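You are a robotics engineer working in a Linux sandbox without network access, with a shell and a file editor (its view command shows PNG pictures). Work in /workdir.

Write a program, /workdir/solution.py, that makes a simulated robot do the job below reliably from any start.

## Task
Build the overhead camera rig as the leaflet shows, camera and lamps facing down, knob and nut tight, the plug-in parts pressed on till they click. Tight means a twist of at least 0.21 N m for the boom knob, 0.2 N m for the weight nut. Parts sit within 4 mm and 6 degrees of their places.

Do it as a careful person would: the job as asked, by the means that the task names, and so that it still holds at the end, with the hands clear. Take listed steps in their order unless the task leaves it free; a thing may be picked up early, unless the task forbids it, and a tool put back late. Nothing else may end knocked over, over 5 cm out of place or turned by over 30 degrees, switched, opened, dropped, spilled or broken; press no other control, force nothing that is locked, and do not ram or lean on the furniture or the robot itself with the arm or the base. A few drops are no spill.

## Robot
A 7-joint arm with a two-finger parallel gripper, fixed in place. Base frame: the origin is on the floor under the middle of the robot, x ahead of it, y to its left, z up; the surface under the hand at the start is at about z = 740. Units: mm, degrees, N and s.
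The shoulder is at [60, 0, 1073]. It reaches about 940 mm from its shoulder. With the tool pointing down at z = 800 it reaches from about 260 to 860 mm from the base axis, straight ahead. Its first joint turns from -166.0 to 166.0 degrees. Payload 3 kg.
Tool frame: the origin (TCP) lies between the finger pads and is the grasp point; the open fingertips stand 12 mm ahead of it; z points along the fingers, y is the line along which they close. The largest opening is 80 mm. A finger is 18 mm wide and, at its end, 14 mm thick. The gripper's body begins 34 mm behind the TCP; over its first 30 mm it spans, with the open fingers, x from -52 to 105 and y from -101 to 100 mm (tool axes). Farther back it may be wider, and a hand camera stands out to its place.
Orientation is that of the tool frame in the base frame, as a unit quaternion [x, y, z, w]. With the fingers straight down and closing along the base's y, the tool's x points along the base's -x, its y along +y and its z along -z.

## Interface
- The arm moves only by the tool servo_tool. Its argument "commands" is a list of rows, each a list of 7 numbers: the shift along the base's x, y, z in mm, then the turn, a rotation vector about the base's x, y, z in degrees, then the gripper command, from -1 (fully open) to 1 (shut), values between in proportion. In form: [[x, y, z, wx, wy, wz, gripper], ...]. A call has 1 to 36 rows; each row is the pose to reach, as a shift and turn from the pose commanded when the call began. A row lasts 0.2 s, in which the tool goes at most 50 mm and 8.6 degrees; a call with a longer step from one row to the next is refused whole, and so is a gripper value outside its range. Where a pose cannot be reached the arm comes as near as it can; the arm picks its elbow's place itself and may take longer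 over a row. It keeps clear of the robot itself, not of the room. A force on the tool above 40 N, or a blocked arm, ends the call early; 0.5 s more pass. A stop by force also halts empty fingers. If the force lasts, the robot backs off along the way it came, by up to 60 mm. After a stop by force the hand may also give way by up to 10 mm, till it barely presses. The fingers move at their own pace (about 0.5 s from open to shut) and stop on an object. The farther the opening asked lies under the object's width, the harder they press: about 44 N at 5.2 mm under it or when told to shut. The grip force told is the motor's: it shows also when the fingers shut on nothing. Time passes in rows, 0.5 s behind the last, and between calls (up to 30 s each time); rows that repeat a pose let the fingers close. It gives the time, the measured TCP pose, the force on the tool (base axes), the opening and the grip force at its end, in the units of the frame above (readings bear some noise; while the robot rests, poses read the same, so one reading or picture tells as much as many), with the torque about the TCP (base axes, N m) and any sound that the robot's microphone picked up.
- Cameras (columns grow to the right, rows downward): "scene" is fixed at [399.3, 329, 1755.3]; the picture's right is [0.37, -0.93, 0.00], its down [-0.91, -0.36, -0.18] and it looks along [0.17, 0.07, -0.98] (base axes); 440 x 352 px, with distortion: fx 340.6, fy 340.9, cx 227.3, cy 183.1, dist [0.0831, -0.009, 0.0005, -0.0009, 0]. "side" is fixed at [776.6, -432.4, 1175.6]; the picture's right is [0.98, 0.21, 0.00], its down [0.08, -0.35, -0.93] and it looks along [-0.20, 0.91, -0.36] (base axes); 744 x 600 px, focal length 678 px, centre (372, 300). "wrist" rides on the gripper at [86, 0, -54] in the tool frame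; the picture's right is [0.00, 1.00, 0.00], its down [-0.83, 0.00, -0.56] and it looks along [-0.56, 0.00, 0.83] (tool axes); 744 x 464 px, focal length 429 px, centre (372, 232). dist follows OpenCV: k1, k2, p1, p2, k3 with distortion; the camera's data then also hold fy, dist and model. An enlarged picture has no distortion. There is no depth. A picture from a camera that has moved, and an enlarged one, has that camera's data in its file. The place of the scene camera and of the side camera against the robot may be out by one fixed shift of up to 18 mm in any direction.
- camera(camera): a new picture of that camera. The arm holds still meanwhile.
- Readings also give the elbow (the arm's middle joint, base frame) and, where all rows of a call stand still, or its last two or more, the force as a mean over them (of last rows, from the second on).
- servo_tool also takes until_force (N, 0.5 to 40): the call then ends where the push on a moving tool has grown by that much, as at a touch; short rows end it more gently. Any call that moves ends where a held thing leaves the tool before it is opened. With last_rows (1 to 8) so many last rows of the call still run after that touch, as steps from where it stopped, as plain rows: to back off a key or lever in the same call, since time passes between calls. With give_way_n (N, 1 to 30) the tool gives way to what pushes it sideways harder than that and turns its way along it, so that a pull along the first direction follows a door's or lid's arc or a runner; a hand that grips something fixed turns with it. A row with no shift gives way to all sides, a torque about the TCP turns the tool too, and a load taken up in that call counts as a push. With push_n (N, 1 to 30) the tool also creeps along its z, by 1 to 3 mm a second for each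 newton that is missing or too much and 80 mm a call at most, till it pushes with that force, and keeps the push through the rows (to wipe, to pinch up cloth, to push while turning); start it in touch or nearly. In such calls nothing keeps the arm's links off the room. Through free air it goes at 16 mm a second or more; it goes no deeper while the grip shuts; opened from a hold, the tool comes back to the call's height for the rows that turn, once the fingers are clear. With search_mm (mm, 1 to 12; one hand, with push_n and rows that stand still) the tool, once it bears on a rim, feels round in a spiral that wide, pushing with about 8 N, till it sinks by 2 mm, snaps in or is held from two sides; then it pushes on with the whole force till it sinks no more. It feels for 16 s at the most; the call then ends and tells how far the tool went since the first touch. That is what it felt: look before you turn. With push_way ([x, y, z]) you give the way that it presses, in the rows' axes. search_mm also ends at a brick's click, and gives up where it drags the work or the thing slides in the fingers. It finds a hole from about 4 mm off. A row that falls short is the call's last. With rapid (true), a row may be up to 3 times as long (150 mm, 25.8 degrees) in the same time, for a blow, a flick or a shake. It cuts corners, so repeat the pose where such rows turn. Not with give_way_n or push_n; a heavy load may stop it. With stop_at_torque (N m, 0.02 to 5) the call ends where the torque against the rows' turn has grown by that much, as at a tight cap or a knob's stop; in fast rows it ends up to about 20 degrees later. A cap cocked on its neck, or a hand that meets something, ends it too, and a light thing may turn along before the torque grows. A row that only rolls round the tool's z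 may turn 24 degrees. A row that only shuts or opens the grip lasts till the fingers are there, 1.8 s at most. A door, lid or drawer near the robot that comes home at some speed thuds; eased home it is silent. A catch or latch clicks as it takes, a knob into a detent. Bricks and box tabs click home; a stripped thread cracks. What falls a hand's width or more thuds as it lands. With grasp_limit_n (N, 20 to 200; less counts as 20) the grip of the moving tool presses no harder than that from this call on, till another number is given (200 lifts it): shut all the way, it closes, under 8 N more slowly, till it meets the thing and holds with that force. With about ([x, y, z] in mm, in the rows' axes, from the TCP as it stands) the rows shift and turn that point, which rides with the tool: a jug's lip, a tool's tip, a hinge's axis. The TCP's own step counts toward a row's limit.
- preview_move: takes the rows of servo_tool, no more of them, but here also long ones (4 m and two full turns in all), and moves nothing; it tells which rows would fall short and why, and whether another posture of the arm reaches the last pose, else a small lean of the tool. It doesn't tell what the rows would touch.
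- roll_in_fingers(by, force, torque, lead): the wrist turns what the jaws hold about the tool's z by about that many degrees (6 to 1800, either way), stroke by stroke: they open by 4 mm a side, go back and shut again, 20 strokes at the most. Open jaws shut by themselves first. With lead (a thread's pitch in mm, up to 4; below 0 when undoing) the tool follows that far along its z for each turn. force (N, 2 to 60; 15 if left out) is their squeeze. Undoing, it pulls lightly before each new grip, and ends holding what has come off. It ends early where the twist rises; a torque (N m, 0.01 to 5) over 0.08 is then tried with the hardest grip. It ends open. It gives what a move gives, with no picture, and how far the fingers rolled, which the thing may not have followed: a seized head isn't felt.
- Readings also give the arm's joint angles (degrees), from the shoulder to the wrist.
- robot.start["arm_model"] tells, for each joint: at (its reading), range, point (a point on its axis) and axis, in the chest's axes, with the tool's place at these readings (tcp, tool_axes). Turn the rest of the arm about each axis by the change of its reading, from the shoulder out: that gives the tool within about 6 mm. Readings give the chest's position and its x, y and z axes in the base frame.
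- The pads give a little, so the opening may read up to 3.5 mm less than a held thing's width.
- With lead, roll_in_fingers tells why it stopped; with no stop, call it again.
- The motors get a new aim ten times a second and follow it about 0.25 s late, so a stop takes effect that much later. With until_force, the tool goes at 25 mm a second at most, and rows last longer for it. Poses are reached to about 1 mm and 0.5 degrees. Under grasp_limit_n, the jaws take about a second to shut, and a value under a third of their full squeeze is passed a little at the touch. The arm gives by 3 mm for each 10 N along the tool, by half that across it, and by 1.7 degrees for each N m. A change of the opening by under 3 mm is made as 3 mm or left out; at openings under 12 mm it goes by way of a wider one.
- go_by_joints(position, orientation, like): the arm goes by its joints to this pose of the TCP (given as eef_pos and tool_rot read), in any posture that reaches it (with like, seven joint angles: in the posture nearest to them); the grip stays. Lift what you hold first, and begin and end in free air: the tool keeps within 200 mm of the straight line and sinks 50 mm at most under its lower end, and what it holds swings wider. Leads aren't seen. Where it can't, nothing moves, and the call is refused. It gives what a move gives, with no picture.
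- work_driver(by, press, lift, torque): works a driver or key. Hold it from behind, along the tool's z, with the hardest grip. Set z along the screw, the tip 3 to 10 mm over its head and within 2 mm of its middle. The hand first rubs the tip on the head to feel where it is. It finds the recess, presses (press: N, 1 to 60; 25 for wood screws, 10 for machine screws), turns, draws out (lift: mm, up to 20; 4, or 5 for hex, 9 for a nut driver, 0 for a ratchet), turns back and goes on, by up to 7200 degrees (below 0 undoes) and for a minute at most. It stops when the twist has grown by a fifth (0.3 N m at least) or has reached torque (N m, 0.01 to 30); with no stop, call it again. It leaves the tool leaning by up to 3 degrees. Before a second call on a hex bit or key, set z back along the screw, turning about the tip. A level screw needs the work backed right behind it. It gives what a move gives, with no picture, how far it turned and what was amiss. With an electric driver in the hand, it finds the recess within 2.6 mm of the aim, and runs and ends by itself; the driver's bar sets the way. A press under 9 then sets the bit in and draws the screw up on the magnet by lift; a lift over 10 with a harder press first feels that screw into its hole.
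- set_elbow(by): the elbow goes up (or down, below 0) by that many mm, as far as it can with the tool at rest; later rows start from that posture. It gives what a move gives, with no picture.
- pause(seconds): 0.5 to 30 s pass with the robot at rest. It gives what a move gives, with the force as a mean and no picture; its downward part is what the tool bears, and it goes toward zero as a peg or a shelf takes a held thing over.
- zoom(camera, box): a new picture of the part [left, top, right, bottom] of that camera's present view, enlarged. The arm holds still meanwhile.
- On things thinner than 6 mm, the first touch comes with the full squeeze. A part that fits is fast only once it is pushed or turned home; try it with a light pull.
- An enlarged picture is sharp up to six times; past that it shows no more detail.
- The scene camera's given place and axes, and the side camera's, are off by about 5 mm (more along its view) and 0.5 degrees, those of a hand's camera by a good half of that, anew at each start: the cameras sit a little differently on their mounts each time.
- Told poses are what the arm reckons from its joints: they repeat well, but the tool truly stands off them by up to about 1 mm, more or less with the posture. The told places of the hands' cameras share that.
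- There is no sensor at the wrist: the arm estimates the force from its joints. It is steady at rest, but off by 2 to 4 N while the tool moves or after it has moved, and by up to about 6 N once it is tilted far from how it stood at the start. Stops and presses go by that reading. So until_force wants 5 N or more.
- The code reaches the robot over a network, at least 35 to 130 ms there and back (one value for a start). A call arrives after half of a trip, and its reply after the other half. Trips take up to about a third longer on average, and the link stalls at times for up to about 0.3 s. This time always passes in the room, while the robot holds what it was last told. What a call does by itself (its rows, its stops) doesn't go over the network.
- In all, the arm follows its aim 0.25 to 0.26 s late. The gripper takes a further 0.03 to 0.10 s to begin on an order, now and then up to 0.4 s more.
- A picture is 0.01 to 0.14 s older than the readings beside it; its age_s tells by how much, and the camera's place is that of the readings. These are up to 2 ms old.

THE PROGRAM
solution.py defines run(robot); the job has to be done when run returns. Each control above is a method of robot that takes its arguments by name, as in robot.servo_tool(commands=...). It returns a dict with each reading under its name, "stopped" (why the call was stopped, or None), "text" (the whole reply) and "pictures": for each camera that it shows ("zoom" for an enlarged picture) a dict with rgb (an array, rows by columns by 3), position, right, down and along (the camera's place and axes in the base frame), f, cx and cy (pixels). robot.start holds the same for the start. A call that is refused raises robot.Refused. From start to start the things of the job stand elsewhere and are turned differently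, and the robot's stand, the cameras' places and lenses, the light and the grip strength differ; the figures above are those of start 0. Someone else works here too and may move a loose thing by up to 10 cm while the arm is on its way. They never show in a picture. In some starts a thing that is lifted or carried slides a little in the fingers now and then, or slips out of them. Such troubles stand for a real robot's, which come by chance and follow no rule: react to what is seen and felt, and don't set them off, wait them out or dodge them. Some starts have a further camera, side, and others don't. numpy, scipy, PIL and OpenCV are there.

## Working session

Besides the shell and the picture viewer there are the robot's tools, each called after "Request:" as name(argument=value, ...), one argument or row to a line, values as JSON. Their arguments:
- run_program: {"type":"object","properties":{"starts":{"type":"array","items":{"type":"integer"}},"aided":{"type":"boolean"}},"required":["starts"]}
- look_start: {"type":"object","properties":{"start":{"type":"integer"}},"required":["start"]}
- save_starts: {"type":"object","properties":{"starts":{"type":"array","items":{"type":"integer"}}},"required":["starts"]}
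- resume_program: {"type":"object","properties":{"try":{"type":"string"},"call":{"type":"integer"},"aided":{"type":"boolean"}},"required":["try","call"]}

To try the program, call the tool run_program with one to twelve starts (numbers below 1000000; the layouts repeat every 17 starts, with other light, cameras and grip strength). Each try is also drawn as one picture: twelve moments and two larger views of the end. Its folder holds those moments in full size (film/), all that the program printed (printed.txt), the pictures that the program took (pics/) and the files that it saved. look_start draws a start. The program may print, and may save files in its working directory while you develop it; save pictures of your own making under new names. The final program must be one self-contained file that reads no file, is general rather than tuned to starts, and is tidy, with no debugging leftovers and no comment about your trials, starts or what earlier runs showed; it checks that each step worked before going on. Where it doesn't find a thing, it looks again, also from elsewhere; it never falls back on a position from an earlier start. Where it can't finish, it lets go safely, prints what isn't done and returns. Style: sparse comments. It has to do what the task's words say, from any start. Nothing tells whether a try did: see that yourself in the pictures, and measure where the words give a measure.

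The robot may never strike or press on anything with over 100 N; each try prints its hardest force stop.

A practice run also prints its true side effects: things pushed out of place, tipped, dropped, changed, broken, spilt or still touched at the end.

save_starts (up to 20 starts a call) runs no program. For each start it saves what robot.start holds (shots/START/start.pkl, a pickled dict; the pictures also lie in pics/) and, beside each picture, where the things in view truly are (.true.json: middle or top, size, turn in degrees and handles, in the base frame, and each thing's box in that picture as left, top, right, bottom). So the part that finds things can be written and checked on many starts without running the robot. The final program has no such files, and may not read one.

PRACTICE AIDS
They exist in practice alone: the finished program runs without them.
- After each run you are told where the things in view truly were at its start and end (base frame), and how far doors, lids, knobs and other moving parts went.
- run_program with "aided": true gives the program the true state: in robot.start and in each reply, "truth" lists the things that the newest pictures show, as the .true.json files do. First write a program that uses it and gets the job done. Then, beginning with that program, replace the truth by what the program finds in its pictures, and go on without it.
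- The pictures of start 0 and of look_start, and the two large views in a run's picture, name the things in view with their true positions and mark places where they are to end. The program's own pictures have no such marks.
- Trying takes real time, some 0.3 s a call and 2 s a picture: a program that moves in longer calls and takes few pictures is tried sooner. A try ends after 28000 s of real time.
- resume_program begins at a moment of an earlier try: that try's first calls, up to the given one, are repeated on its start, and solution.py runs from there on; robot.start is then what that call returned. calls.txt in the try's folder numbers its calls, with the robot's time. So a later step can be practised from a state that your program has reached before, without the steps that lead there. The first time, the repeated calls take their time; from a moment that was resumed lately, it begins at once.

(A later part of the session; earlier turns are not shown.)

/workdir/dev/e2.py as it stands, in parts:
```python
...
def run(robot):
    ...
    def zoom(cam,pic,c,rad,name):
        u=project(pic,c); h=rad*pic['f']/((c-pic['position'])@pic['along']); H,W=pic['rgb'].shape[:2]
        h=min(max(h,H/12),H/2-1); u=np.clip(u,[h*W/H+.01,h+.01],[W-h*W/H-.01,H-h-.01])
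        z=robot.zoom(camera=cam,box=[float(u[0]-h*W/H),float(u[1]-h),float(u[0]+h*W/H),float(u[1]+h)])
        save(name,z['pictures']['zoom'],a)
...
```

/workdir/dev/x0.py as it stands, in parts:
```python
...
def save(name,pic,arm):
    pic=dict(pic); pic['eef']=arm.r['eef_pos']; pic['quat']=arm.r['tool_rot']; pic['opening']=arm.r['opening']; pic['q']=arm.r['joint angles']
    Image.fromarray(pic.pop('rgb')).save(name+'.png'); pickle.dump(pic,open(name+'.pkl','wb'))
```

```bash
cd /workdir; cat > dev/a_geom.py <<'E'
import itertools

import cv2
import numpy as np
from scipy.spatial.transform import Rotation

X, Y, Z = np.eye(3)


def unit(v):
    return v / (np.linalg.norm(v, axis=-1, keepdims=True) + 1e-12)


def turn(axis, degrees):
    return cv2.Rodrigues(np.radians(degrees) * np.asarray(axis, float))[0]


def rotvec(R):
    return np.degrees(cv2.Rodrigues(np.ascontiguousarray(R[:3, :3]))[0].ravel())


def pose(p=(0, 0, 0), R=None):
    T = np.eye(4)
    T[:3, 3] = p
    if R is not None:
        T[:3, :3] = R
    return T


def inv(T):
    return pose(-T[:3, :3].T @ T[:3, 3], T[:3, :3].T)


def apply(T, P):
    return np.asarray(P, float) @ T[:3, :3].T + T[:3, 3]


def shifted(T, d):
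    return pose(T[:3, 3] + d, T[:3, :3])


def nudged(T, d, about):
    """T shifted by d[:3] and turned by the rotation vector d[3:] about a point."""
    R = turn(d[3:], 1)
    return pose(about + d[:3] + R @ (T[:3, 3] - about), R @ T[:3, :3])


def gap(A, B):
    """Distance and angle between two poses."""
    return np.linalg.norm(A[:3, 3] - B[:3, 3]), np.linalg.norm(rotvec(A[:3, :3] @ B[:3, :3].T))


def between(A, B, s):
    R = turn(rotvec(B[:3, :3] @ A[:3, :3].T), s) @ A[:3, :3]
    return pose(A[:3, 3] + s * (B[:3, 3] - A[:3, 3]), R)


def spread(length, step, least=1):
    n = max(least, int(round(length / step)))
    return (np.arange(n) + 0.5) / n


class Block:
    """A box along its owner's axes."""

    def __init__(self, x, y, z, paint=None, hole=None):
        spans = [s if np.ndim(s) else (-s / 2, s / 2) for s in (x, y, z)]
        self.lo, self.hi = np.array(spans, float).T
        self.paint, self.hole = paint, hole
        self.planes = np.vstack([np.c_[np.eye(3), -self.hi], np.c_[-np.eye(3), self.lo]])

    def creases(self, step):
        size, out = self.hi - self.lo, []
        for a, i, j in itertools.product(range(3), (0, 1), (0, 1)):
            if size[a] > 3:
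                u = np.roll([[s, i, j] for s in spread(size[a], step, 2)], a, axis=1)
                out.append(np.c_[self.lo + u * size, np.tile(np.eye(3)[a], (len(u), 1))])
        return np.vstack(out)

    def outline(self, eye, step):
        return np.zeros((0, 6))

    def skin(self, step):
        size, out = self.hi - self.lo, []
        for a, side in itertools.product(range(3), (0, 1)):
            grid = itertools.product([side], spread(size[(a + 1) % 3], step), spread(size[(a + 2) % 3], step))
            u = np.roll(list(grid), a, axis=1)
            out.append(np.c_[self.lo + u * size, np.tile(np.eye(3)[a] * (2 * side - 1), (len(u), 1))])
        return np.vstack(out)


class Rod:
    """An upright cylinder, or a cone if the diameter is a pair."""

    def __init__(self, diameter, z, paint=None, hole=None, at=(0, 0), rims=(0, 1)):
        self.r, self.z = np.broadcast_to(diameter, 2) / 2, np.array(z, float)
        self.at, self.paint, self.hole, self.rims = np.array([*at, 0.0]), paint, hole, rims
        self.slope = (self.r[1] - self.r[0]) / (z[1] - z[0])
        n = self.spokes(np.arange(32) / 32) - self.slope * Z
        side = np.c_[n, -(n @ (self.at + z[0] * Z)) - self.r[0] * 0.997] / np.hypot(1, self.slope)
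        self.planes = np.vstack([side, [0, 0, 1, -z[1]], [0, 0, -1, z[0]]])

    @staticmethod
    def spokes(turns):
        a = 2 * np.pi * np.asarray(turns)
        return np.c_[np.cos(a), np.sin(a), 0 * a]

    def creases(self, step):
        out = [np.zeros((0, 6))]
        for i in self.rims:
            d = self.spokes(spread(2 * np.pi * self.r[i], step, 12))
            out.append(np.c_[self.at + self.z[i] * Z + self.r[i] * d, np.cross(Z, d)])
        return np.vstack(out)

    def outline(self, eye, step):
        e, out = eye - self.at, [np.zeros((0, 6))]
        c = (self.r[0] + self.slope * (e[2] - self.z[0])) / max(np.hypot(e[0], e[1]), 1e-6)
        for sign in (-1, 1) if abs(c) < 0.98 else ():
            d = self.spokes([(np.arctan2(e[1], e[0]) + sign * np.arccos(c)) / (2 * np.pi)])
            a, b = self.at + np.outer(self.z, Z) + self.r[:, None] * d
            s = spread(np.linalg.norm(b - a), step)[:, None]
            out.append(np.c_[a + s * (b - a), np.tile(unit(b - a), (len(s), 1))])
        return np.vstack(out)

    def skin(self, step):
        out = []
        for s in spread(np.hypot(np.ptp(self.z), np.ptp(self.r)), step):
            r, z = np.interp(s, (0, 1), self.r), np.interp(s, (0, 1), self.z)
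            d = self.spokes(spread(2 * np.pi * r, step, 6))
            out.append(np.c_[self.at + z * Z + r * d, unit(d - self.slope * Z)])
        for i in (0, 1):
            for r in spread(self.r[i], step) * self.r[i]:
                d = self.spokes(spread(2 * np.pi * r, step, 3))
                out.append(np.c_[self.at + self.z[i] * Z + r * d, np.tile((2 * i - 1) * Z, (len(d), 1))])
        return np.vstack(out)


def depth_in(solid, P):
    return -(P @ solid.planes[:, :3].T + solid.planes[:, 3]).max(axis=1)


def crossing(planes, P, D):
    """The stretch of each ray P + t D that lies within a convex solid."""
    height, rate = P @ planes[:, :3].T + planes[:, 3], D @ planes[:, :3].T
    rate = np.where(np.abs(rate) < 1e-9, 1e-9, rate)
    t = -height / rate
    return np.where(rate < 0, t, 0).max(axis=1).clip(0), np.where(rate > 0, t, 1e6).min(axis=1)


class Shape:
    """A thing made of convex solids, each with one hole at most."""

    def __init__(self, *solids, step=2.0):
        self.solids, self.step = solids, step
        holes = [s.hole for s in solids if s.hole]
        self.creases = np.vstack([s.creases(step) for s in (*solids, *holes)])
        skins, self.paints = [], []
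        for s in solids:
            skin = s.skin(max(4.0, 1.5 * step))
            keep = depth_in(s.hole, skin[:, :3]) < -0.5 if s.hole else np.ones(len(skin), bool)
            skins.append(skin[keep])
            self.paints += [s.paint] * keep.sum()
        self.skin, self.paints = np.vstack(skins), np.array(self.paints)
        self.cloud = np.vstack([self.creases[::2, :3], self.skin[::2, :3]])
        lo, hi = self.cloud.min(axis=0), self.cloud.max(axis=0)
        self.middle, self.size = (lo + hi) / 2, hi - lo
        self.radius = np.linalg.norm(self.cloud - self.middle, axis=1).max()

    def hides(self, P, eye, slack=0.4):
        D, far = unit(eye - P), np.linalg.norm(eye - P, axis=1)
        hidden = np.zeros(len(P), bool)
        for s in self.solids:
            a, b = crossing(s.planes, P, D)
            b = np.minimum(b, far)
            through = b - a
            if s.hole:
                c, d = crossing(s.hole.planes, P, D)
                through -= (np.minimum(b, d) - np.maximum(a, c)).clip(0)
            hidden |= through > slack
        return hidden

    def edges(self, eye):
        E = np.vstack([self.creases] + [s.outline(eye, self.step) for s in self.solids])
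        return E[~self.hides(E[:, :3], eye)]

    def depth(self, P):
        return np.max([depth_in(s, P) for s in self.solids], axis=0)
E
cat > dev/b_view.py <<'E'


class View:
    """A picture with its camera's pose (x right, y down, z along) and what blocks the sight."""

    def __init__(self, picture, camera, tool=None, blinds=()):
        self.rgb = np.ascontiguousarray(picture["rgb"], np.uint8)
        self.f, self.centre = picture["f"], np.array([picture["cx"], picture["cy"]]) - 0.5
        self.camera, self.tool, self.blinds = camera, tool, list(blinds)
        self.tone = cv2.GaussianBlur(np.log(self.rgb.astype(np.float32) + 25), (0, 0), 1.0)

    @property
    def eye(self):
        return self.camera[:3, 3]

    def project(self, P):
        Q = apply(inv(self.camera), P)
        z = np.maximum(Q[..., 2], 1.0)
        return self.centre + self.f * Q[..., :2] / z[..., None], z

    def sees(self, P, others=(), border=4):
        uv, z = self.project(P)
        ok = (z > 20) & np.all((uv > border) & (uv < np.array(self.rgb.shape[1::-1]) - border), axis=1)
        for shape, T in (*self.blinds, *others):
            ray, to = unit(P - self.eye), apply(T, shape.middle) - self.eye
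            near = np.flatnonzero(ok & (np.linalg.norm(np.cross(ray, to), axis=1) < shape.radius + 2))
            if len(near):
                ok[near] = ~shape.hides(apply(inv(T), P[near]), apply(inv(T), self.eye))
        return ok

    def edges(self, shape, T, others=()):
        """Points of the shape's visible edges, and the normals of their planes of sight."""
        E = shape.edges(apply(inv(T), self.eye))
        P = apply(T, E[:, :3])
        N = np.cross(unit(P - self.eye), E[:, 3:] @ T[:3, :3].T)
        ok = (np.linalg.norm(N, axis=1) > 0.3) & self.sees(P, others)
        return P[ok], unit(N[ok])

    def steps(self, P, N, reach):
        """Where, in mm along N, the picture has sharp steps near each point, and how clear they are."""
        uv, z = self.project(P)
        n = self.project(P + 0.1 * N)[0] - uv
        along = self.project(P + 0.1 * unit(np.cross(N, P - self.eye)))[0] - uv
        t = unit(along)
        across = np.c_[-t[:, 1], t[:, 0]]
        scale = 10 * np.sum(n * across, axis=1)
        half = int(reach * np.median(np.abs(scale))) + 7
        k = np.arange(-half, half + 1)
        profile = 0
        for side in (-3, -1.5, 0, 1.5, 3):
            at = (uv + side * t)[:, None] + k[None, :, None] * across[:, None]
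            at = at.astype(np.float32)
            profile += cv2.remap(self.tone, at[..., 0], at[..., 1], cv2.INTER_LINEAR, None, cv2.BORDER_REPLICATE)
        slope = np.gradient(profile / 5, axis=1)
        sharp = np.linalg.norm(slope - 0.7 * cv2.blur(slope, (11, 1)), axis=2)
        a, b, c = sharp[:, :-2], sharp[:, 1:-1], sharp[:, 2:]
        peak = (b >= a) & (b > c) & (b >= 0.35 * cv2.dilate(b, np.ones((1, 11))))
        fine = np.clip(0.5 * (a - c) / np.minimum(a - 2 * b + c, -1e-6), -0.5, 0.5)
        clear = peak * b ** 2 / (b ** 2 + 0.02 ** 2)
        best = np.argsort(-clear, axis=1)[:, :8]
        offset = (k[1:-1] + fine) / scale[:, None]
        return np.take_along_axis(offset, best, 1), np.take_along_axis(clear, best, 1)


def pull(offset, clear, at, sigma):
    """The offset that the steps near `at` vote for, and the weight of that vote."""
    w = clear * np.exp(-0.5 * ((offset - at[:, None]) / sigma) ** 2)
    total = w.sum(axis=1)
    return (w * offset).sum(axis=1) / (total + 1e-9), total / (total + 0.3)


def fit(shape, T, views, slack, others=(), sigmas=(2.0, 1.0, 0.5, 0.3), axes=None):
    """Refines a pose on the edges; slack holds the expected error along and about `axes`."""
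    axes = np.eye(3) if axes is None else axes
    basis = np.kron(np.eye(2), axes) * np.asarray(slack, float)
    first, about, x = T, apply(T, shape.middle), np.zeros(6)
    score, count = 0.0, 0
    for sigma in sigmas:
        rows = []
        for view in views:
            P, N = view.edges(shape, T, others)
            if len(P) > 5:
                J = np.c_[N, np.radians(np.cross(P - about - (basis @ x)[:3], N))] @ basis
                rows.append((J, *view.steps(P, N, 2.5 * sigma)))
        if not rows:
            return first, 0.0, 0
        J, offset, clear = (np.vstack(r) for r in zip(*rows))
        dx, stiff = np.zeros(6), 0.25 / max(sigma, 0.3) ** 2
        for _ in range(10):
            aim, w = pull(offset, clear, J @ dx, sigma)
            dx = np.linalg.solve(stiff * (J.T * w) @ J + np.eye(6), stiff * (J.T * w) @ aim - x)
        x = x + dx
        T = nudged(first, basis @ x, about)
        near = clear * np.exp(-0.5 * ((offset - (J @ dx)[:, None]) / max(sigma, 0.4)) ** 2)
        score, count = near.max(axis=1).mean(), len(J)
    return T, score, count
E
cat > dev/dbg.py <<'E'
import pickle
from PIL import Image
TILT=np.radians(34.24)
MOUNT=pose([86,0,-54],np.array([[0,1,0],[-np.cos(TILT),0,-np.sin(TILT)],[-np.sin(TILT),0,np.cos(TILT)]]).T)
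def loadview(name):
    p=pickle.load(open(name+'.pkl','rb')); p['rgb']=np.array(Image.open(name+'.png').convert('RGB'))
    R=Rotation.from_matrix(np.c_[p['right'],p['down'],p['along']]).as_matrix()
    if name.endswith('_s'): v=View(p,pose(p['position'],R))
    else:
        tool=pose(p['eef'],R@MOUNT[:3,:3].T); v=View(p,tool@MOUNT,tool)
    v.p=p; return v
def draw(view,items,others=(),k=1,col=(0,255,0)):
    im=cv2.resize(view.rgb,None,fx=k,fy=k,interpolation=cv2.INTER_CUBIC)
    for shape,T in items:
        P,N=view.edges(shape,T,others)
        for u in view.project(P)[0]: cv2.circle(im,tuple(np.round(((u+.5)*k-.5)*16).astype(int)),14,col,-1,cv2.LINE_AA,4)
    return im
def tile(ims,n,out,w=None):
    if w: ims=[cv2.resize(i,(w,int(i.shape[0]*w/i.shape[1])),interpolation=cv2.INTER_AREA) for i in ims]
    H=max(i.shape[0] for i in ims);W=max(i.shape[1] for i in ims)
    M=np.zeros((H*((len(ims)+n-1)//n),W*n,3),np.uint8)
    for k,i in enumerate(ims): M[k//n*H:k//n*H+i.shape[0],k%n*W:k%n*W+i.shape[1]]=i
    Image.fromarray(M).save(out)
def ground(view,uv,z):
    d=view.camera[:3,:3]@np.r_[(np.array(uv)-view.centre)/view.f,1]; return view.eye+d*(z-view.eye[2])/d[2]
np.set_printoptions(precision=2,suppress=True,linewidth=160)
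E
cat > dev/t1.py <<'E'
for f in('a_geom','b_view','dbg'): exec(open(f'dev/{f}.py').read())
R='runs/006_start10/'
# metric views: boom from above on the plane of its top, other parts on a vertical plane facing the side camera
def metric(v,o,ex,ey,w,h,k):
    gx,gy=np.meshgrid((np.arange(int(w*k))+.5)/k-w/2,(np.arange(int(h*k))+.5)/k-h/2)
    uv=v.project(o+gx[...,None]*ex+gy[...,None]*ey)[0].astype(np.float32)
    im=cv2.remap(v.rgb,uv[...,0],uv[...,1],cv2.INTER_CUBIC)
    for x in np.arange(-200,200,10):
        for y in np.arange(-200,200,10): cv2.circle(im,(int((x+w/2)*k),int((y+h/2)*k)),2 if x%50==0 and y%50==0 else 1,(0,255,0) if x or y else (255,0,0),-1)
    return im
v=loadview(R+'boom_arm_s'); d=turn(Z,178)[:,0]
a=metric(v,np.array([612,-396,754.]),d,np.cross(d,Z),280,190,4)
v=loadview(R+'boomA_t'); d=turn(Z,183)[:,0]
b=metric(v,np.array([642,-336,754.]),d,np.cross(d,Z),280,190,4)
tile([a,b],1,'/tmp/m.png')
E
python3 dev/t1.py
```

```text
(no output)
```

View /tmp/m.png

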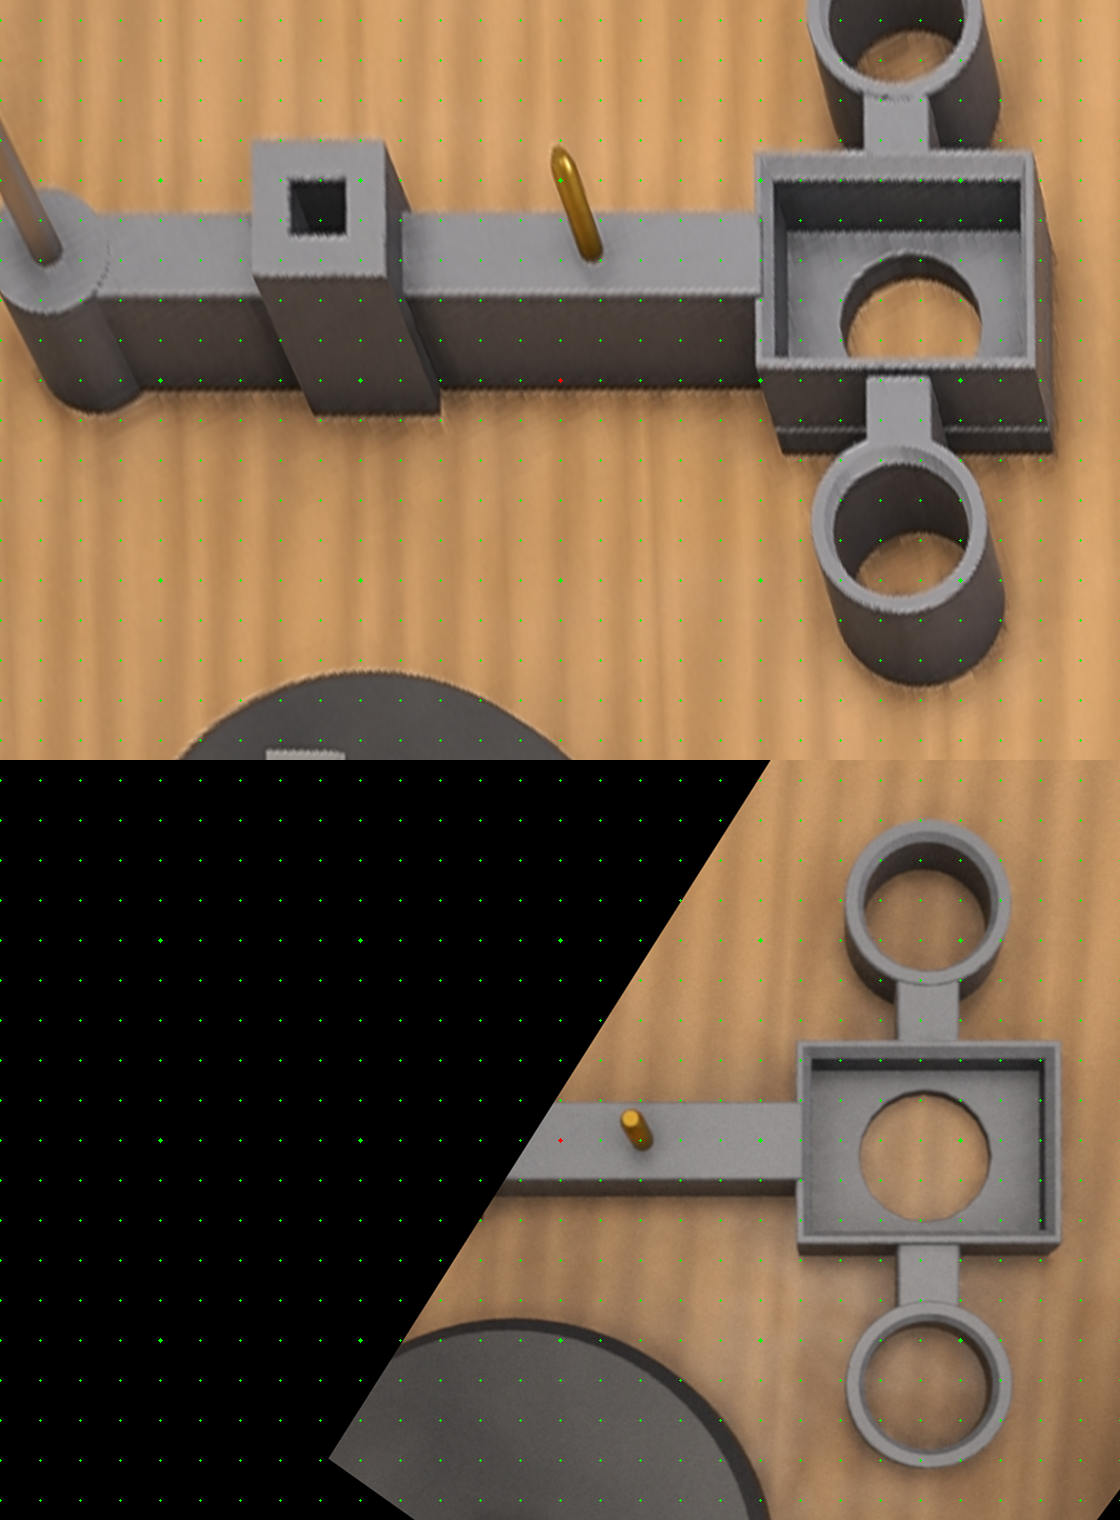

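```bash
cd /workdir; cat > dev/dims.py <<'E'
for f in('a_geom','b_view','dbg'): exec(open(f'dev/{f}.py').read())
import os,json
class NS(dict):
    __getattr__=dict.__getitem__
M={}
def model(name,**dims):
    def deco(f): M[name]=(f,NS(dims)); return f
    return deco
@model('rig_base',D=130,h1=17,h=20,D2=124,s=18,H=41.5)
def _(d): return [Rod(d.D,(0,d.h1)),Rod((d.D,d.D2),(d.h1,d.h),rims=(1,)),Block(d.s,d.s,(d.h,d.H))]
@model('thick_pole',w=27,L=85,s=16,H=104.5)
def _(d): return [Block(d.w,d.w,(0,d.L)),Block(d.s,d.s,(d.L,d.H))]
@model('thin_pole',w=23,L=85,s=13,L2=101,r=8,H=113)
def _(d): return [Block(d.w,d.w,(0,d.L)),Block(d.s,d.s,(d.L,d.L2)),Rod(d.r,(d.L2,d.H))]
@model('boom_arm',xs=-68,Ds=30,hb=12,wb=20,hub=32,hh=18,hole=13.5,xp=65,rp=6,hp=26,xt=137,tl=66.6,tw=51,th=13,fl=3,il=60.6,iw=45,lens=34,yr=62,Dr=42,dr=34,hr=12,wn=16,hn=11,stud=8,hs=56)
def _(d): return [Rod(d.Ds,(0,d.hb),at=(d.xs,0)),Rod(d.stud,(d.hb,d.hs),at=(d.xs,0)),Block((d.xs+11,-d.hub/2),d.wb,(0,d.hb)),Block(d.hub,d.hub,(0,d.hh),hole=Block(d.hole,d.hole,(-.01,d.hh+.01))),
  Block((d.hub/2,d.xt-d.tl/2),d.wb,(0,d.hb)),Rod(d.rp,(d.hb,d.hp),at=(d.xp,0)),Block((d.xt-d.tl/2,d.xt+d.tl/2),d.tw,(0,d.fl),hole=Rod(d.lens,(-.01,d.fl+.01),at=(d.xt,0))),
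  Block((d.xt-d.tl/2,d.xt+d.tl/2),d.tw,(d.fl,d.th),hole=Block((d.xt-d.il/2,d.xt+d.il/2),d.iw,(d.fl-.01,d.th+.01)))]+[s for k in(-1,1) for s in(Rod(d.Dr,(0,d.hr),at=(d.xt,k*d.yr),hole=Rod(d.dr,(-.01,d.hr+.01),at=(d.xt,k*d.yr))),Block((d.xt-d.wn/2,d.xt+d.wn/2),sorted((k*d.tw/2,k*(d.yr-d.Dr/2+1))),(0,d.hn)))]
@model('counterweight',D=38,h=9.6,d=9.5)
def _(d): return [Rod(d.D,(0,d.h),hole=Rod(d.d,(-.01,d.h+.01)))]
@model('small_camera',lens=31,z0=12,l=58,w=42,z1=38,rl=43,rw=31,H=43,il=37,iw=25,zf=38.1)
def _(d): return [Rod(d.lens,(0,d.z0)),Block(d.l,d.w,(d.z0,d.z1)),Block(d.rl,d.rw,(d.z1,d.H),hole=Block(d.il,d.iw,(d.zf,d.H+.01)))]
@model('puck_lamp',d=32,z0=14,D=39.5,H=29.5,dot=12)
def _(d): return [Rod(d.d,(0,d.z0)),Rod(d.D,(d.z0,d.H)),Rod(d.dot,(d.H,d.H+.2),rims=(1,))]
@model('boom_knob',D=33,h=16.5)
def _(d): return [Rod(d.D,(0,d.h))]
@model('weight_nut',D=26.5,h=15.5)
def _(d): return [Rod(d.D,(0,d.h))]
@model('camera_battery',l=36,w=24,h=18.5)
def _(d): return [Block(d.l,d.w,(0,d.h))]
@model('plug-in_microphone',D=20,L=31,d=15,H=47.5)
def _(d): return [Rod(d.D,(0,d.L)),Rod(d.d,(d.L,d.H))]
@model('foam_windshield',D=28,h=18,d1=23,h1=25,d2=13,H=29.5)
def _(d): return [Rod(d.D,(0,d.h)),Rod((d.D,d.d1),(d.h,d.h1),rims=()),Rod((d.d1,d.d2),(d.h1,d.H),rims=())]
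def alledges(solids,eye,step=1.5):
    holes=[s.hole for s in solids if s.hole]
    return np.vstack([s.creases(step) for s in(*solids,*holes)]+[s.outline(eye,step) for s in solids])
class Raw(Shape):
    def __init__(s,solids): s.solids=solids
def coarse(shape,T,v,R=14):
    best=None
    for dx in np.arange(-R,R+1,7):
        for dy in np.arange(-R,R+1,7):
            T1,s,n=fit(shape,shifted(T,[dx,dy,0]),[v],[8,8,.01,.01,.01,3],sigmas=(3,1.5,.7))
            if best is None or s>best[1]: best=(T1,s)
    return best
E
cat > dev/t2.py <<'E'
exec(open('dev/dims.py').read())
R='runs/006_start10/'
def up(x,y,yaw): return pose([x,y,740],turn(Z,yaw))
def ly(x,y,yaw,r,L): d=turn(Z,yaw)[:,0]; return pose(np.array([x,y,740+r])-d*L/2,turn(Z,yaw)@turn(Y,90))
def boom(x,y,yaw): return pose(np.array([x,y,740])-turn(Z,yaw)[:,0]*43.7,turn(Z,yaw))
objs=[('rig_base',up(648,-225,-93),'rig_base'),('boom_arm',boom(612,-396,178),['boom_arm_a','boomA_a','boomB_a','boomC_a','boom_arm_s','boomA_s','boomB_s','boomC_s']),
('boom_arm',boom(642,-336,183),['boomA_b','boomB_b','boomC_b','boomA_t','boomB_t','boomC_t','boom_arm_t','boom_arm_b']),
('counterweight',up(635,35,0),'counterweight'),('small_camera',up(532,-101,-4),'small_camera'),('puck_lamp',up(778,64,0),'puck_lamp'),('thick_pole',ly(719,-61,171,13.5,105),'thick_pole'),('thin_pole',up(833,-19,-67),'thin_pole'),
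('boom_knob',up(700,-568,0),'boom_knob'),('weight_nut',up(540,-5,0),'weight_nut'),('camera_battery',up(517,-165,37),'camera_battery'),('plug-in_microphone',ly(775,-443,45,10,48),'plug-in_microphone'),('foam_windshield',up(567,-522,0),'foam_windshield')]
ims=[]
for n,T,vs in objs:
    sh=Shape(*M[n][0](M[n][1]))
    if isinstance(vs,str): vs=[vs+'_'+k for k in 'abts' if os.path.exists(R+vs+'_'+k+'.png')]
    for k in vs:
        v=loadview(R+k)
        T1,s,c=fit(sh,T,[v],[8,8,.01,.01,.01,1],sigmas=(4,3,2,1,.5)) if k[-1]!='s' else fit(sh,T,[v],[18,18,.01,.01,.01,1],sigmas=(8,6,4,2,1,.5))
        print(k,T1[:3,3]-T[:3,3],round(s,2),c)
        if k[-1]=='a': ims.append(draw(v,[(sh,T1)]))
tile(ims,4,'/tmp/m.png',490)
E
python3 dev/t2.py
```

```text
rig_base_a [-4.44  1.51  0.  ] 0.43 558
rig_base_b [-1.81 -4.44  0.  ] 0.45 558
rig_base_t [2.08 4.34 0.  ] 0.5 545
rig_base_s [ 11.88 -26.74   0.  ] 0.38 535
boom_arm_a [ 0.19  0.67 -0.  ] 0.52 1327
boomA_a [-1.02  0.76  0.  ] 0.58 1331
boomB_a [-1.52  1.03  0.  ] 0.67 362
boomC_a [-2.71  0.85 -0.  ] 0.72 417
boom_arm_s [  9.66 -35.65   0.  ] 0.39 1372
boomA_s [  8.73 -34.84   0.  ] 0.46 1089
boomB_s [ 12.29 -35.17   0.  ] 0.45 404
boomC_s [ 12.05 -35.34   0.  ] 0.45 663
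boomA_b [-5.48  0.82 -0.  ] 0.12 1337
boomB_b [ 1.3   2.12 -0.  ] 0.05 460
boomC_b [ 6.35  0.31 -0.  ] 0.06 726
boomA_t [ 0.89 -0.74  0.  ] 0.65 997
boomB_t [ 0.3  -0.15  0.  ] 0.64 363
boomC_t [-1.46 -0.85 -0.  ] 0.6 370
boom_arm_t [9.5  3.12 0.  ] 0.11 1325
boom_arm_b [-0.31 -1.64 -0.  ] 0.09 1355
counterweight_a [-1.86  0.22  0.  ] 0.77 112
counterweight_b [-0.22 -1.36  0.  ] 0.84 112
counterweight_t [1.85 2.86 0.  ] 0.62 117
counterweight_s [  9.01 -15.85   0.  ] 0.55 114
small_camera_a [ 0.35  0.7  -0.  ] 0.63 358
small_camera_b [-0.58 -1.5  -0.  ] 0.58 354
small_camera_t [ 1.49  1.82 -0.  ] 0.59 372
small_camera_s [  8.59 -21.89   0.  ] 0.71 392
puck_lamp_a [-1.8   0.27 -0.  ] 0.67 141
puck_lamp_b [ 0.74 -1.93 -0.  ] 0.66 140
puck_lamp_s [ 13.27 -16.77   0.  ] 0.57 150
thick_pole_a [-0.64  0.03 -0.  ] 0.66 223
thick_pole_b [ 1.01 -1.3  -0.  ] 0.68 225
thick_pole_t [ 0.41  2.34 -0.  ] 0.59 225
thick_pole_s [ 12.09 -20.24   0.  ] 0.72 272
thin_pole_a [-4.51 -0.39 -0.  ] 0.52 272
thin_pole_b [ 0.08 -5.04 -0.  ] 0.55 272
thin_pole_s [ 11.05 -15.14   0.  ] 0.59 274
boom_knob_a [-1.51  1.01 -0.  ] 0.83 86
boom_knob_b [-1.39  0.76 -0.  ] 0.9 29
boom_knob_t [ 0.72  1.67 -0.  ] 0.81 93
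boom_knob_s [ 15.   -40.73   0.  ] 0.63 86
weight_nut_a [-1.44  0.07  0.  ] 0.9 70
weight_nut_b [ 0.41  0.27 -0.  ] 0.87 38
weight_nut_t [ 1.77  1.73 -0.  ] 0.89 70
weight_nut_s [  8.06 -18.88   0.  ] 0.72 79
camera_battery_a [-1.02  0.3  -0.  ] 0.72 117
camera_battery_b [ 0.07 -0.52 -0.  ] 0.76 23
camera_battery_t [ 1.77  1.91 -0.  ] 0.68 117
camera_battery_s [-2.74 -2.3  -0.  ] 0.3 117
plug-in_microphone_a [-0.93  1.58 -0.  ] 0.62 96
plug-in_microphone_b [-2.79 -0.21 -0.  ] 0.57 27
plug-in_microphone_s [ 16.79 -35.33   0.  ] 0.79 120
foam_windshield_a [-0.56  0.42 -0.  ] 0.79 67
foam_windshield_b [-0.4   0.78  0.  ] 0.88 29
foam_windshield_t [ 0.55  0.53 -0.  ] 0.81 72
foam_windshield_s [ 2.53 -3.02  0.  ] 0.36 76
```

View /tmp/m.png

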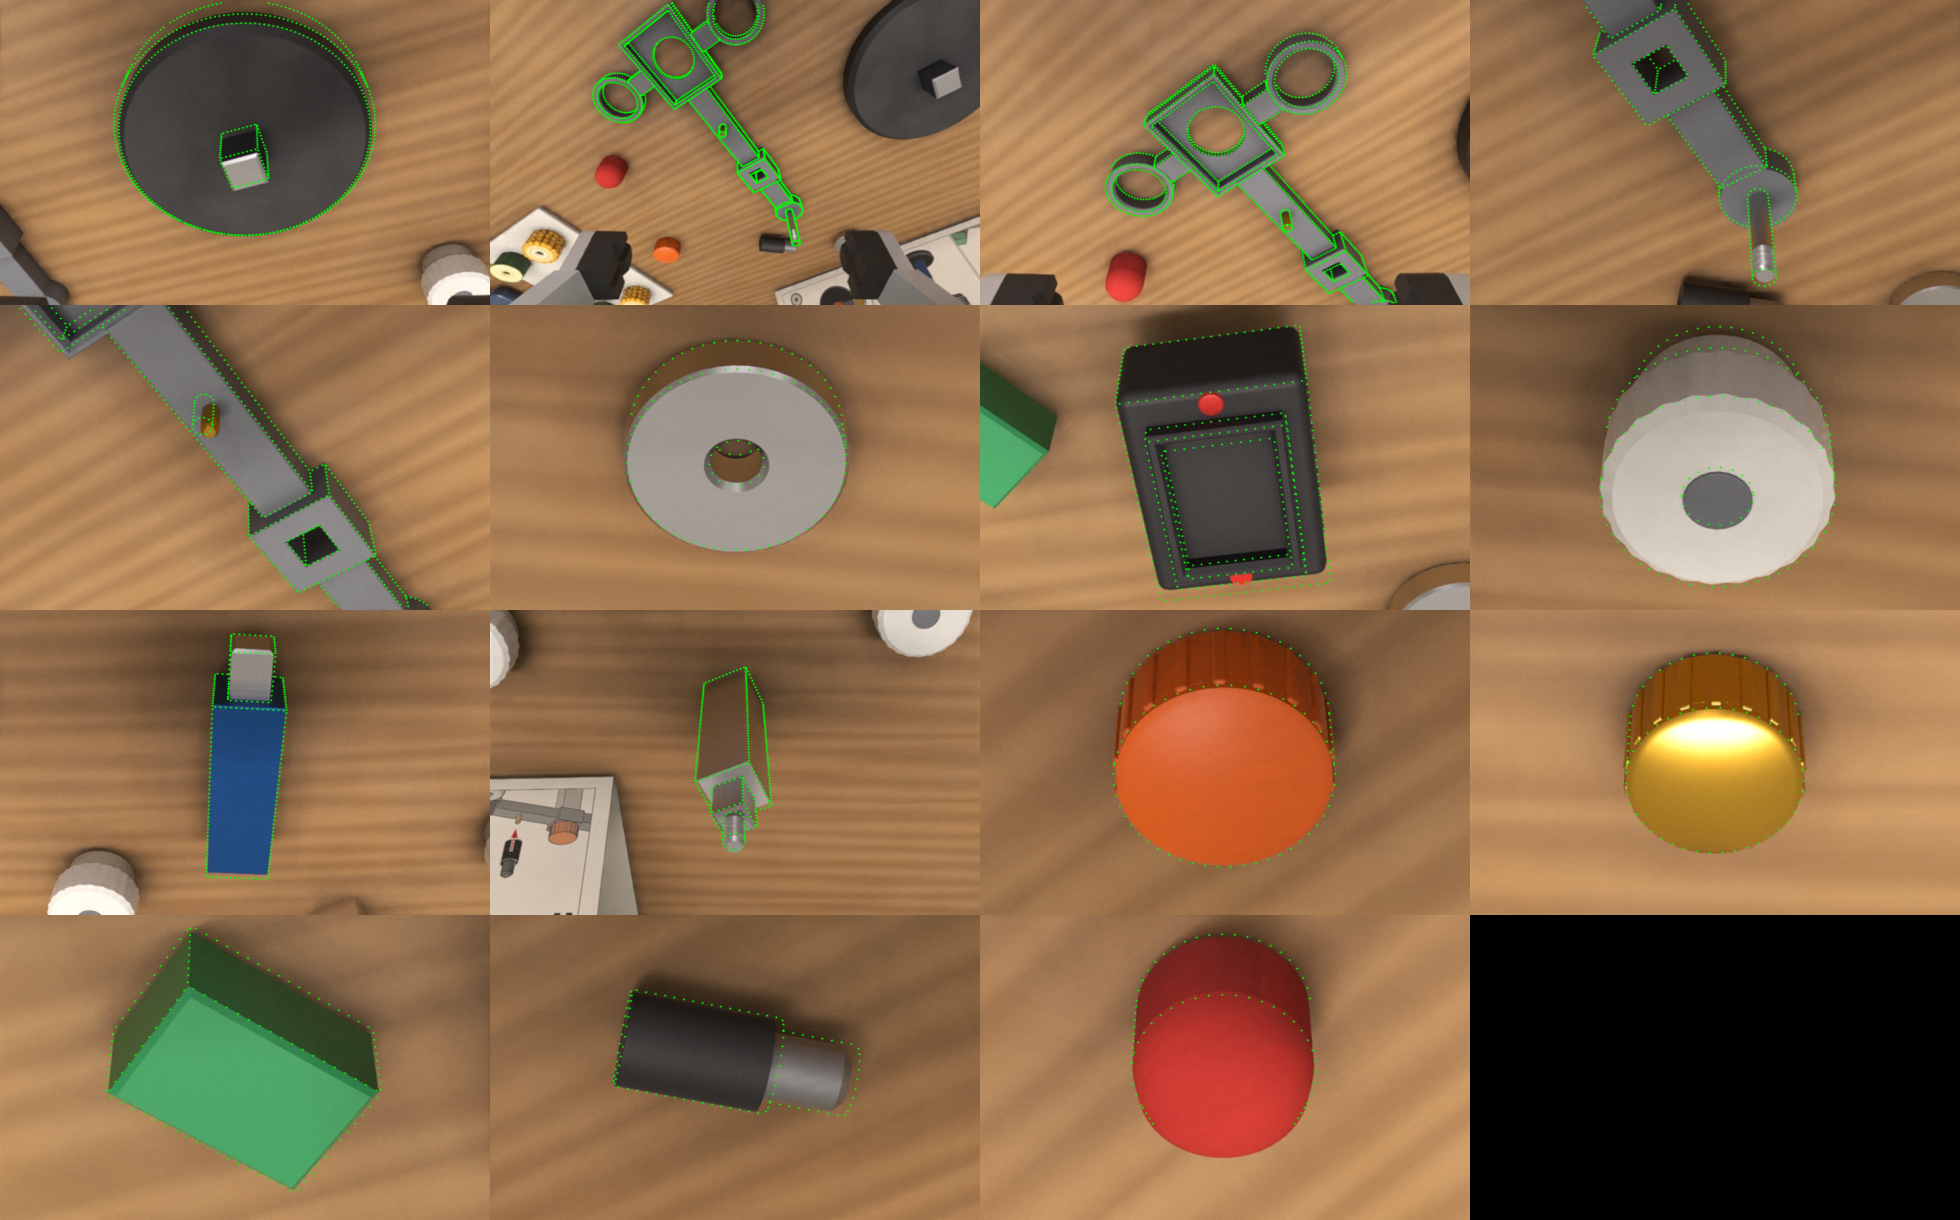

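```bash
cd /workdir; cat > dev/t3.py <<'E'
exec(open('dev/t2.py').read().split('ims=[]')[0])
objs[1][2].extend(['boomA_b','boomB_b','boomC_b','boom_arm_b']); objs[2]=objs[2][:2]+(['boomA_t','boomB_t','boomC_t'],)
M['rig_base'][1].update(h1=13.5,h=16,D2=125,H=41); M['boom_arm'][1].update(xp=62,hp=24); M['plug-in_microphone'][1].update(L=30,H=46.5)
obs=[]
for oi,(n,T,vs) in enumerate(objs):
    if isinstance(vs,str): vs=[vs+'_'+k for k in 'abts' if os.path.exists(R+vs+'_'+k+'.png')]
    for k in vs: v=loadview(R+k); v.c0=v.camera.copy(); obs.append((oi,k,v))
par={};sig={}
def add(k,v,s): par[k]=v;sig[k]=s
for i in range(6): add(('w',i),0.,3 if i<3 else .4); add(('s',i),0.,15 if i<3 else .6)
add('z',0.,1)
for oi in range(len(objs)):
    for i in range(3): add(('o',oi,i),0.,.5 if oi!=2 else .6)
for n,(f,d) in M.items():
    for k,v in d.items(): add((n,k),float(v),1.5)
for oi,k,v in obs:
    for i in range(3): add(('v',k,i),0.,.25 if k[-1]!='s' else .01)
p0=dict(par); keys=list(par); ix={k:i for i,k in enumerate(keys)}
def state(p,oi,k,v):
    n,T,_=objs[oi]; c='s' if k[-1]=='s' else 'w'
    d=np.array([p[(c,i)] for i in range(6)])
    cam=shifted(v.c0@pose(d[:3],turn(d[3:],1)),[p[('v',k,i)] for i in range(3)])
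    To=nudged(T,np.array([p[('o',oi,0)],p[('o',oi,1)],p['z'],0,0,p[('o',oi,2)]]),T[:3,3])
    solids=M[n][0](NS({a:p[(n,a)] for a in M[n][1]}))
    return cam,To,solids
# side camera first guess from the per-view offsets
A=[];B=[]
for oi,k,v in obs:
    if k[-1]=='s' and k[:8] not in('camera_b','foam_win'):
        n,T,_=objs[oi]; sh=Shape(*M[n][0](M[n][1])); T1,s,c=fit(sh,T,[v],[18,18,.01,.01,.01,1],sigmas=(8,6,4,2,1,.5))
        A.append(apply(T,sh.middle)); B.append(v.project(apply(T1,sh.middle))[0]); B[-1]=(B[-1]-v.centre)/v.f; c0=v.c0
from scipy.optimize import least_squares
def res(d):
    Q=apply(inv(c0@pose(d[:3],turn(d[3:],1))),np.array(A)); return np.r_[((Q[:,:2]/Q[:,2:]-B)*700).ravel(),d[:3]/15,d[3:]/.5]
d=least_squares(res,np.zeros(6)).x; print(d)
for i in range(6): par[('s',i)]=d[i]
for sigma in (2.5,2,1.5,1.2,1,.8,.6,.5,.4,.3,.3):
    H=np.diag([1/sig[k]**2 for k in keys]); g=np.array([(p0[k]-par[k])/sig[k]**2 for k in keys]); blocks=[]
    for oi,k,v in obs:
        n=objs[oi][0]
        cam,To,solids=state(par,oi,k,v); v.camera=cam
        eye=apply(inv(To),v.eye); E=alledges(solids,eye)
        P=apply(To,E[:,:3]); N=np.cross(unit(P-v.eye),E[:,3:]@To[:3,:3].T)
        ok=~Raw(solids).hides(E[:,:3],eye)&(np.linalg.norm(N,axis=1)>.3)&v.sees(P)
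        P,N=P[ok],unit(N[ok]); off,cl=v.steps(P,N,2.5*sigma)
        Q0=apply(inv(cam),P); Nc=N@cam[:3,:3]
        ks=[('s' if k[-1]=='s' else 'w',i) for i in range(6)]+['z']+[('o',oi,i) for i in range(3)]+[('v',k,i) for i in range(3)]+[(n,a) for a in M[n][1]]
        J=[]
        for kk in ks:
            for eps in(1e-4,-1e-4):
                p=dict(par); p[kk]+=eps; c2,T2,s2=state(p,oi,k,v); E2=alledges(s2,apply(inv(T2),c2[:3,3]))
                if len(E2)==len(E):
                    col=np.sum((apply(inv(c2)@T2,E2[ok,:3])-Q0)*Nc,1)/eps
                    if abs(col).max()<100: break
            else: col=np.zeros(len(P))
            J.append(col)
        blocks.append(([ix[a] for a in ks],np.array(J).T,off,cl))
    dx=np.zeros(len(keys))
    for it in range(8):
        H2,g2=H.copy(),g.copy(); sc=[]
        for idx,J,off,cl in blocks:
            aim,w=pull(off,cl,J@dx[idx],sigma); sc.append(w.mean()); w=w*.5/sigma**2
            H2[np.ix_(idx,idx)]+=(J.T*w)@J; g2[idx]+=(J.T*w)@aim
        dx=np.linalg.solve(H2,g2)
    for k in keys: par[k]+=dx[ix[k]]
    print(sigma,np.mean(sc),np.array([par[('w',i)] for i in range(6)]),par['z'])
for n,(f,d) in M.items(): print(n,{a:round(float(par[(n,a)]),1) for a in d})
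print([round(float(par[('o',oi,i)]),1) for oi in range(len(objs)) for i in range(3)])
print('view jitter',np.std([par[k] for k in keys if k[0]=='v' and k[1][-1]!='s']))
pickle.dump(par,open('dev/par.pkl','wb'))
ims=[]
for oi,k,v in obs:
    cam,To,solids=state(par,oi,k,v); v.camera=cam
    if k[-1]=='s' and k not in('boom_arm_s','boomC_s','camera_battery_s'): ims.append(draw(v,[(Shape(*solids),To)])[68:532])
tile(ims,3,'/tmp/m.png',600)
E
time python3 dev/t3.py
```

```text
[ 4.61  9.3  -0.78 -0.34 -0.31  0.43]
2.5 0.8447311224288336 [-0.47  2.15 -2.63  0.33  0.05 -0.05] -0.970116851052242
2 0.8345463423327242 [-0.96  2.   -2.79  0.27  0.17 -0.01] -0.9781314569656306
1.5 0.817336381171415 [-1.15  1.36 -2.97  0.11  0.21 -0.  ] -0.6584149830550154
1.2 0.8037386309340651 [-1.22  1.14 -3.02  0.06  0.23 -0.  ] -0.5956326435382733
1 0.7927942147651541 [-1.15  1.   -3.08  0.02  0.21 -0.02] -0.5413883403534507
0.8 0.7787795363020821 [-1.1   1.12 -2.9   0.04  0.21 -0.02] -0.48805298221443266
0.6 0.7575396002649646 [-1.08  1.19 -2.89  0.06  0.2  -0.01] -0.5401380026523539
0.5 0.7436208615343487 [-1.03  1.37 -3.01  0.11  0.18 -0.01] -0.5977880388032436
0.4 0.7262005198135731 [-1.02  1.43 -3.05  0.13  0.18 -0.  ] -0.580622412744368
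0.3 0.6995318024604124 [-1.04  1.46 -3.13  0.14  0.18 -0.  ] -0.5477408689606775
0.3 0.7000685070215571 [-1.05  1.47 -3.12  0.14  0.18 -0.  ] -0.5332603240633211
rig_base {'D': 129.9, 'h1': 15.5, 'h': 15.5, 'D2': 130.0, 's': 18.0, 'H': 40.4}
thick_pole {'w': 26.8, 'L': 84.6, 's': 15.3, 'H': 103.7}
thin_pole {'w': 23.0, 'L': 79.6, 's': 12.9, 'L2': 98.2, 'r': 8.0, 'H': 111.6}
boom_arm {'xs': -70.1, 'Ds': 30.1, 'hb': 13.3, 'wb': 19.7, 'hub': 32.0, 'hh': 19.3, 'hole': 13.4, 'xp': 62.1, 'rp': 5.5, 'hp': 23.9, 'xt': 135.1, 'tl': 61.2, 'tw': 45.8, 'th': 10.0, 'fl': 3.3, 'il': 61.1, 'iw': 45.8, 'lens': 35.0, 'yr': 62.1, 'Dr': 42.7, 'dr': 33.2, 'hr': 11.0, 'wn': 15.8, 'hn': 10.4, 'stud': 7.8, 'hs': 54.7}
counterweight {'D': 39.8, 'h': 8.8, 'd': 9.3}
small_camera {'lens': 31.1, 'z0': 12.4, 'l': 58.0, 'w': 41.0, 'z1': 36.7, 'rl': 42.3, 'rw': 30.3, 'H': 42.2, 'il': 42.4, 'iw': 30.6, 'zf': 42.2}
puck_lamp {'d': 31.4, 'z0': 13.6, 'D': 40.2, 'H': 27.8, 'dot': 9.8}
boom_knob {'D': 33.0, 'h': 16.7}
weight_nut {'D': 27.0, 'h': 15.5}
camera_battery {'l': 36.0, 'w': 24.0, 'h': 17.3}
plug-in_microphone {'D': 19.6, 'L': 29.9, 'd': 14.0, 'H': 45.4}
foam_windshield {'D': 28.0, 'h': 17.1, 'd1': 25.0, 'h1': 25.1, 'd2': 12.9, 'H': 29.3}
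[-0.2, -0.5, -0.2, -1.8, 0.4, 0.2, -1.5, -0.6, -0.0, -0.1, 0.3, -0.0, 0.4, -0.1, 0.0, 0.7, 0.0, 0.0, -0.2, 0.4, 0.4, 0.2, -0.4, -0.4, -0.6, -0.0, 0.0, 0.0, -0.2, -0.0, 0.3, -0.6, -0.4, 0.0, 0.5, 0.4, -0.1, -0.5, 0.0]
view jitter 0.16199871455764803
real	0m43.012s
user	0m44.543s
sys	0m0.324s
```

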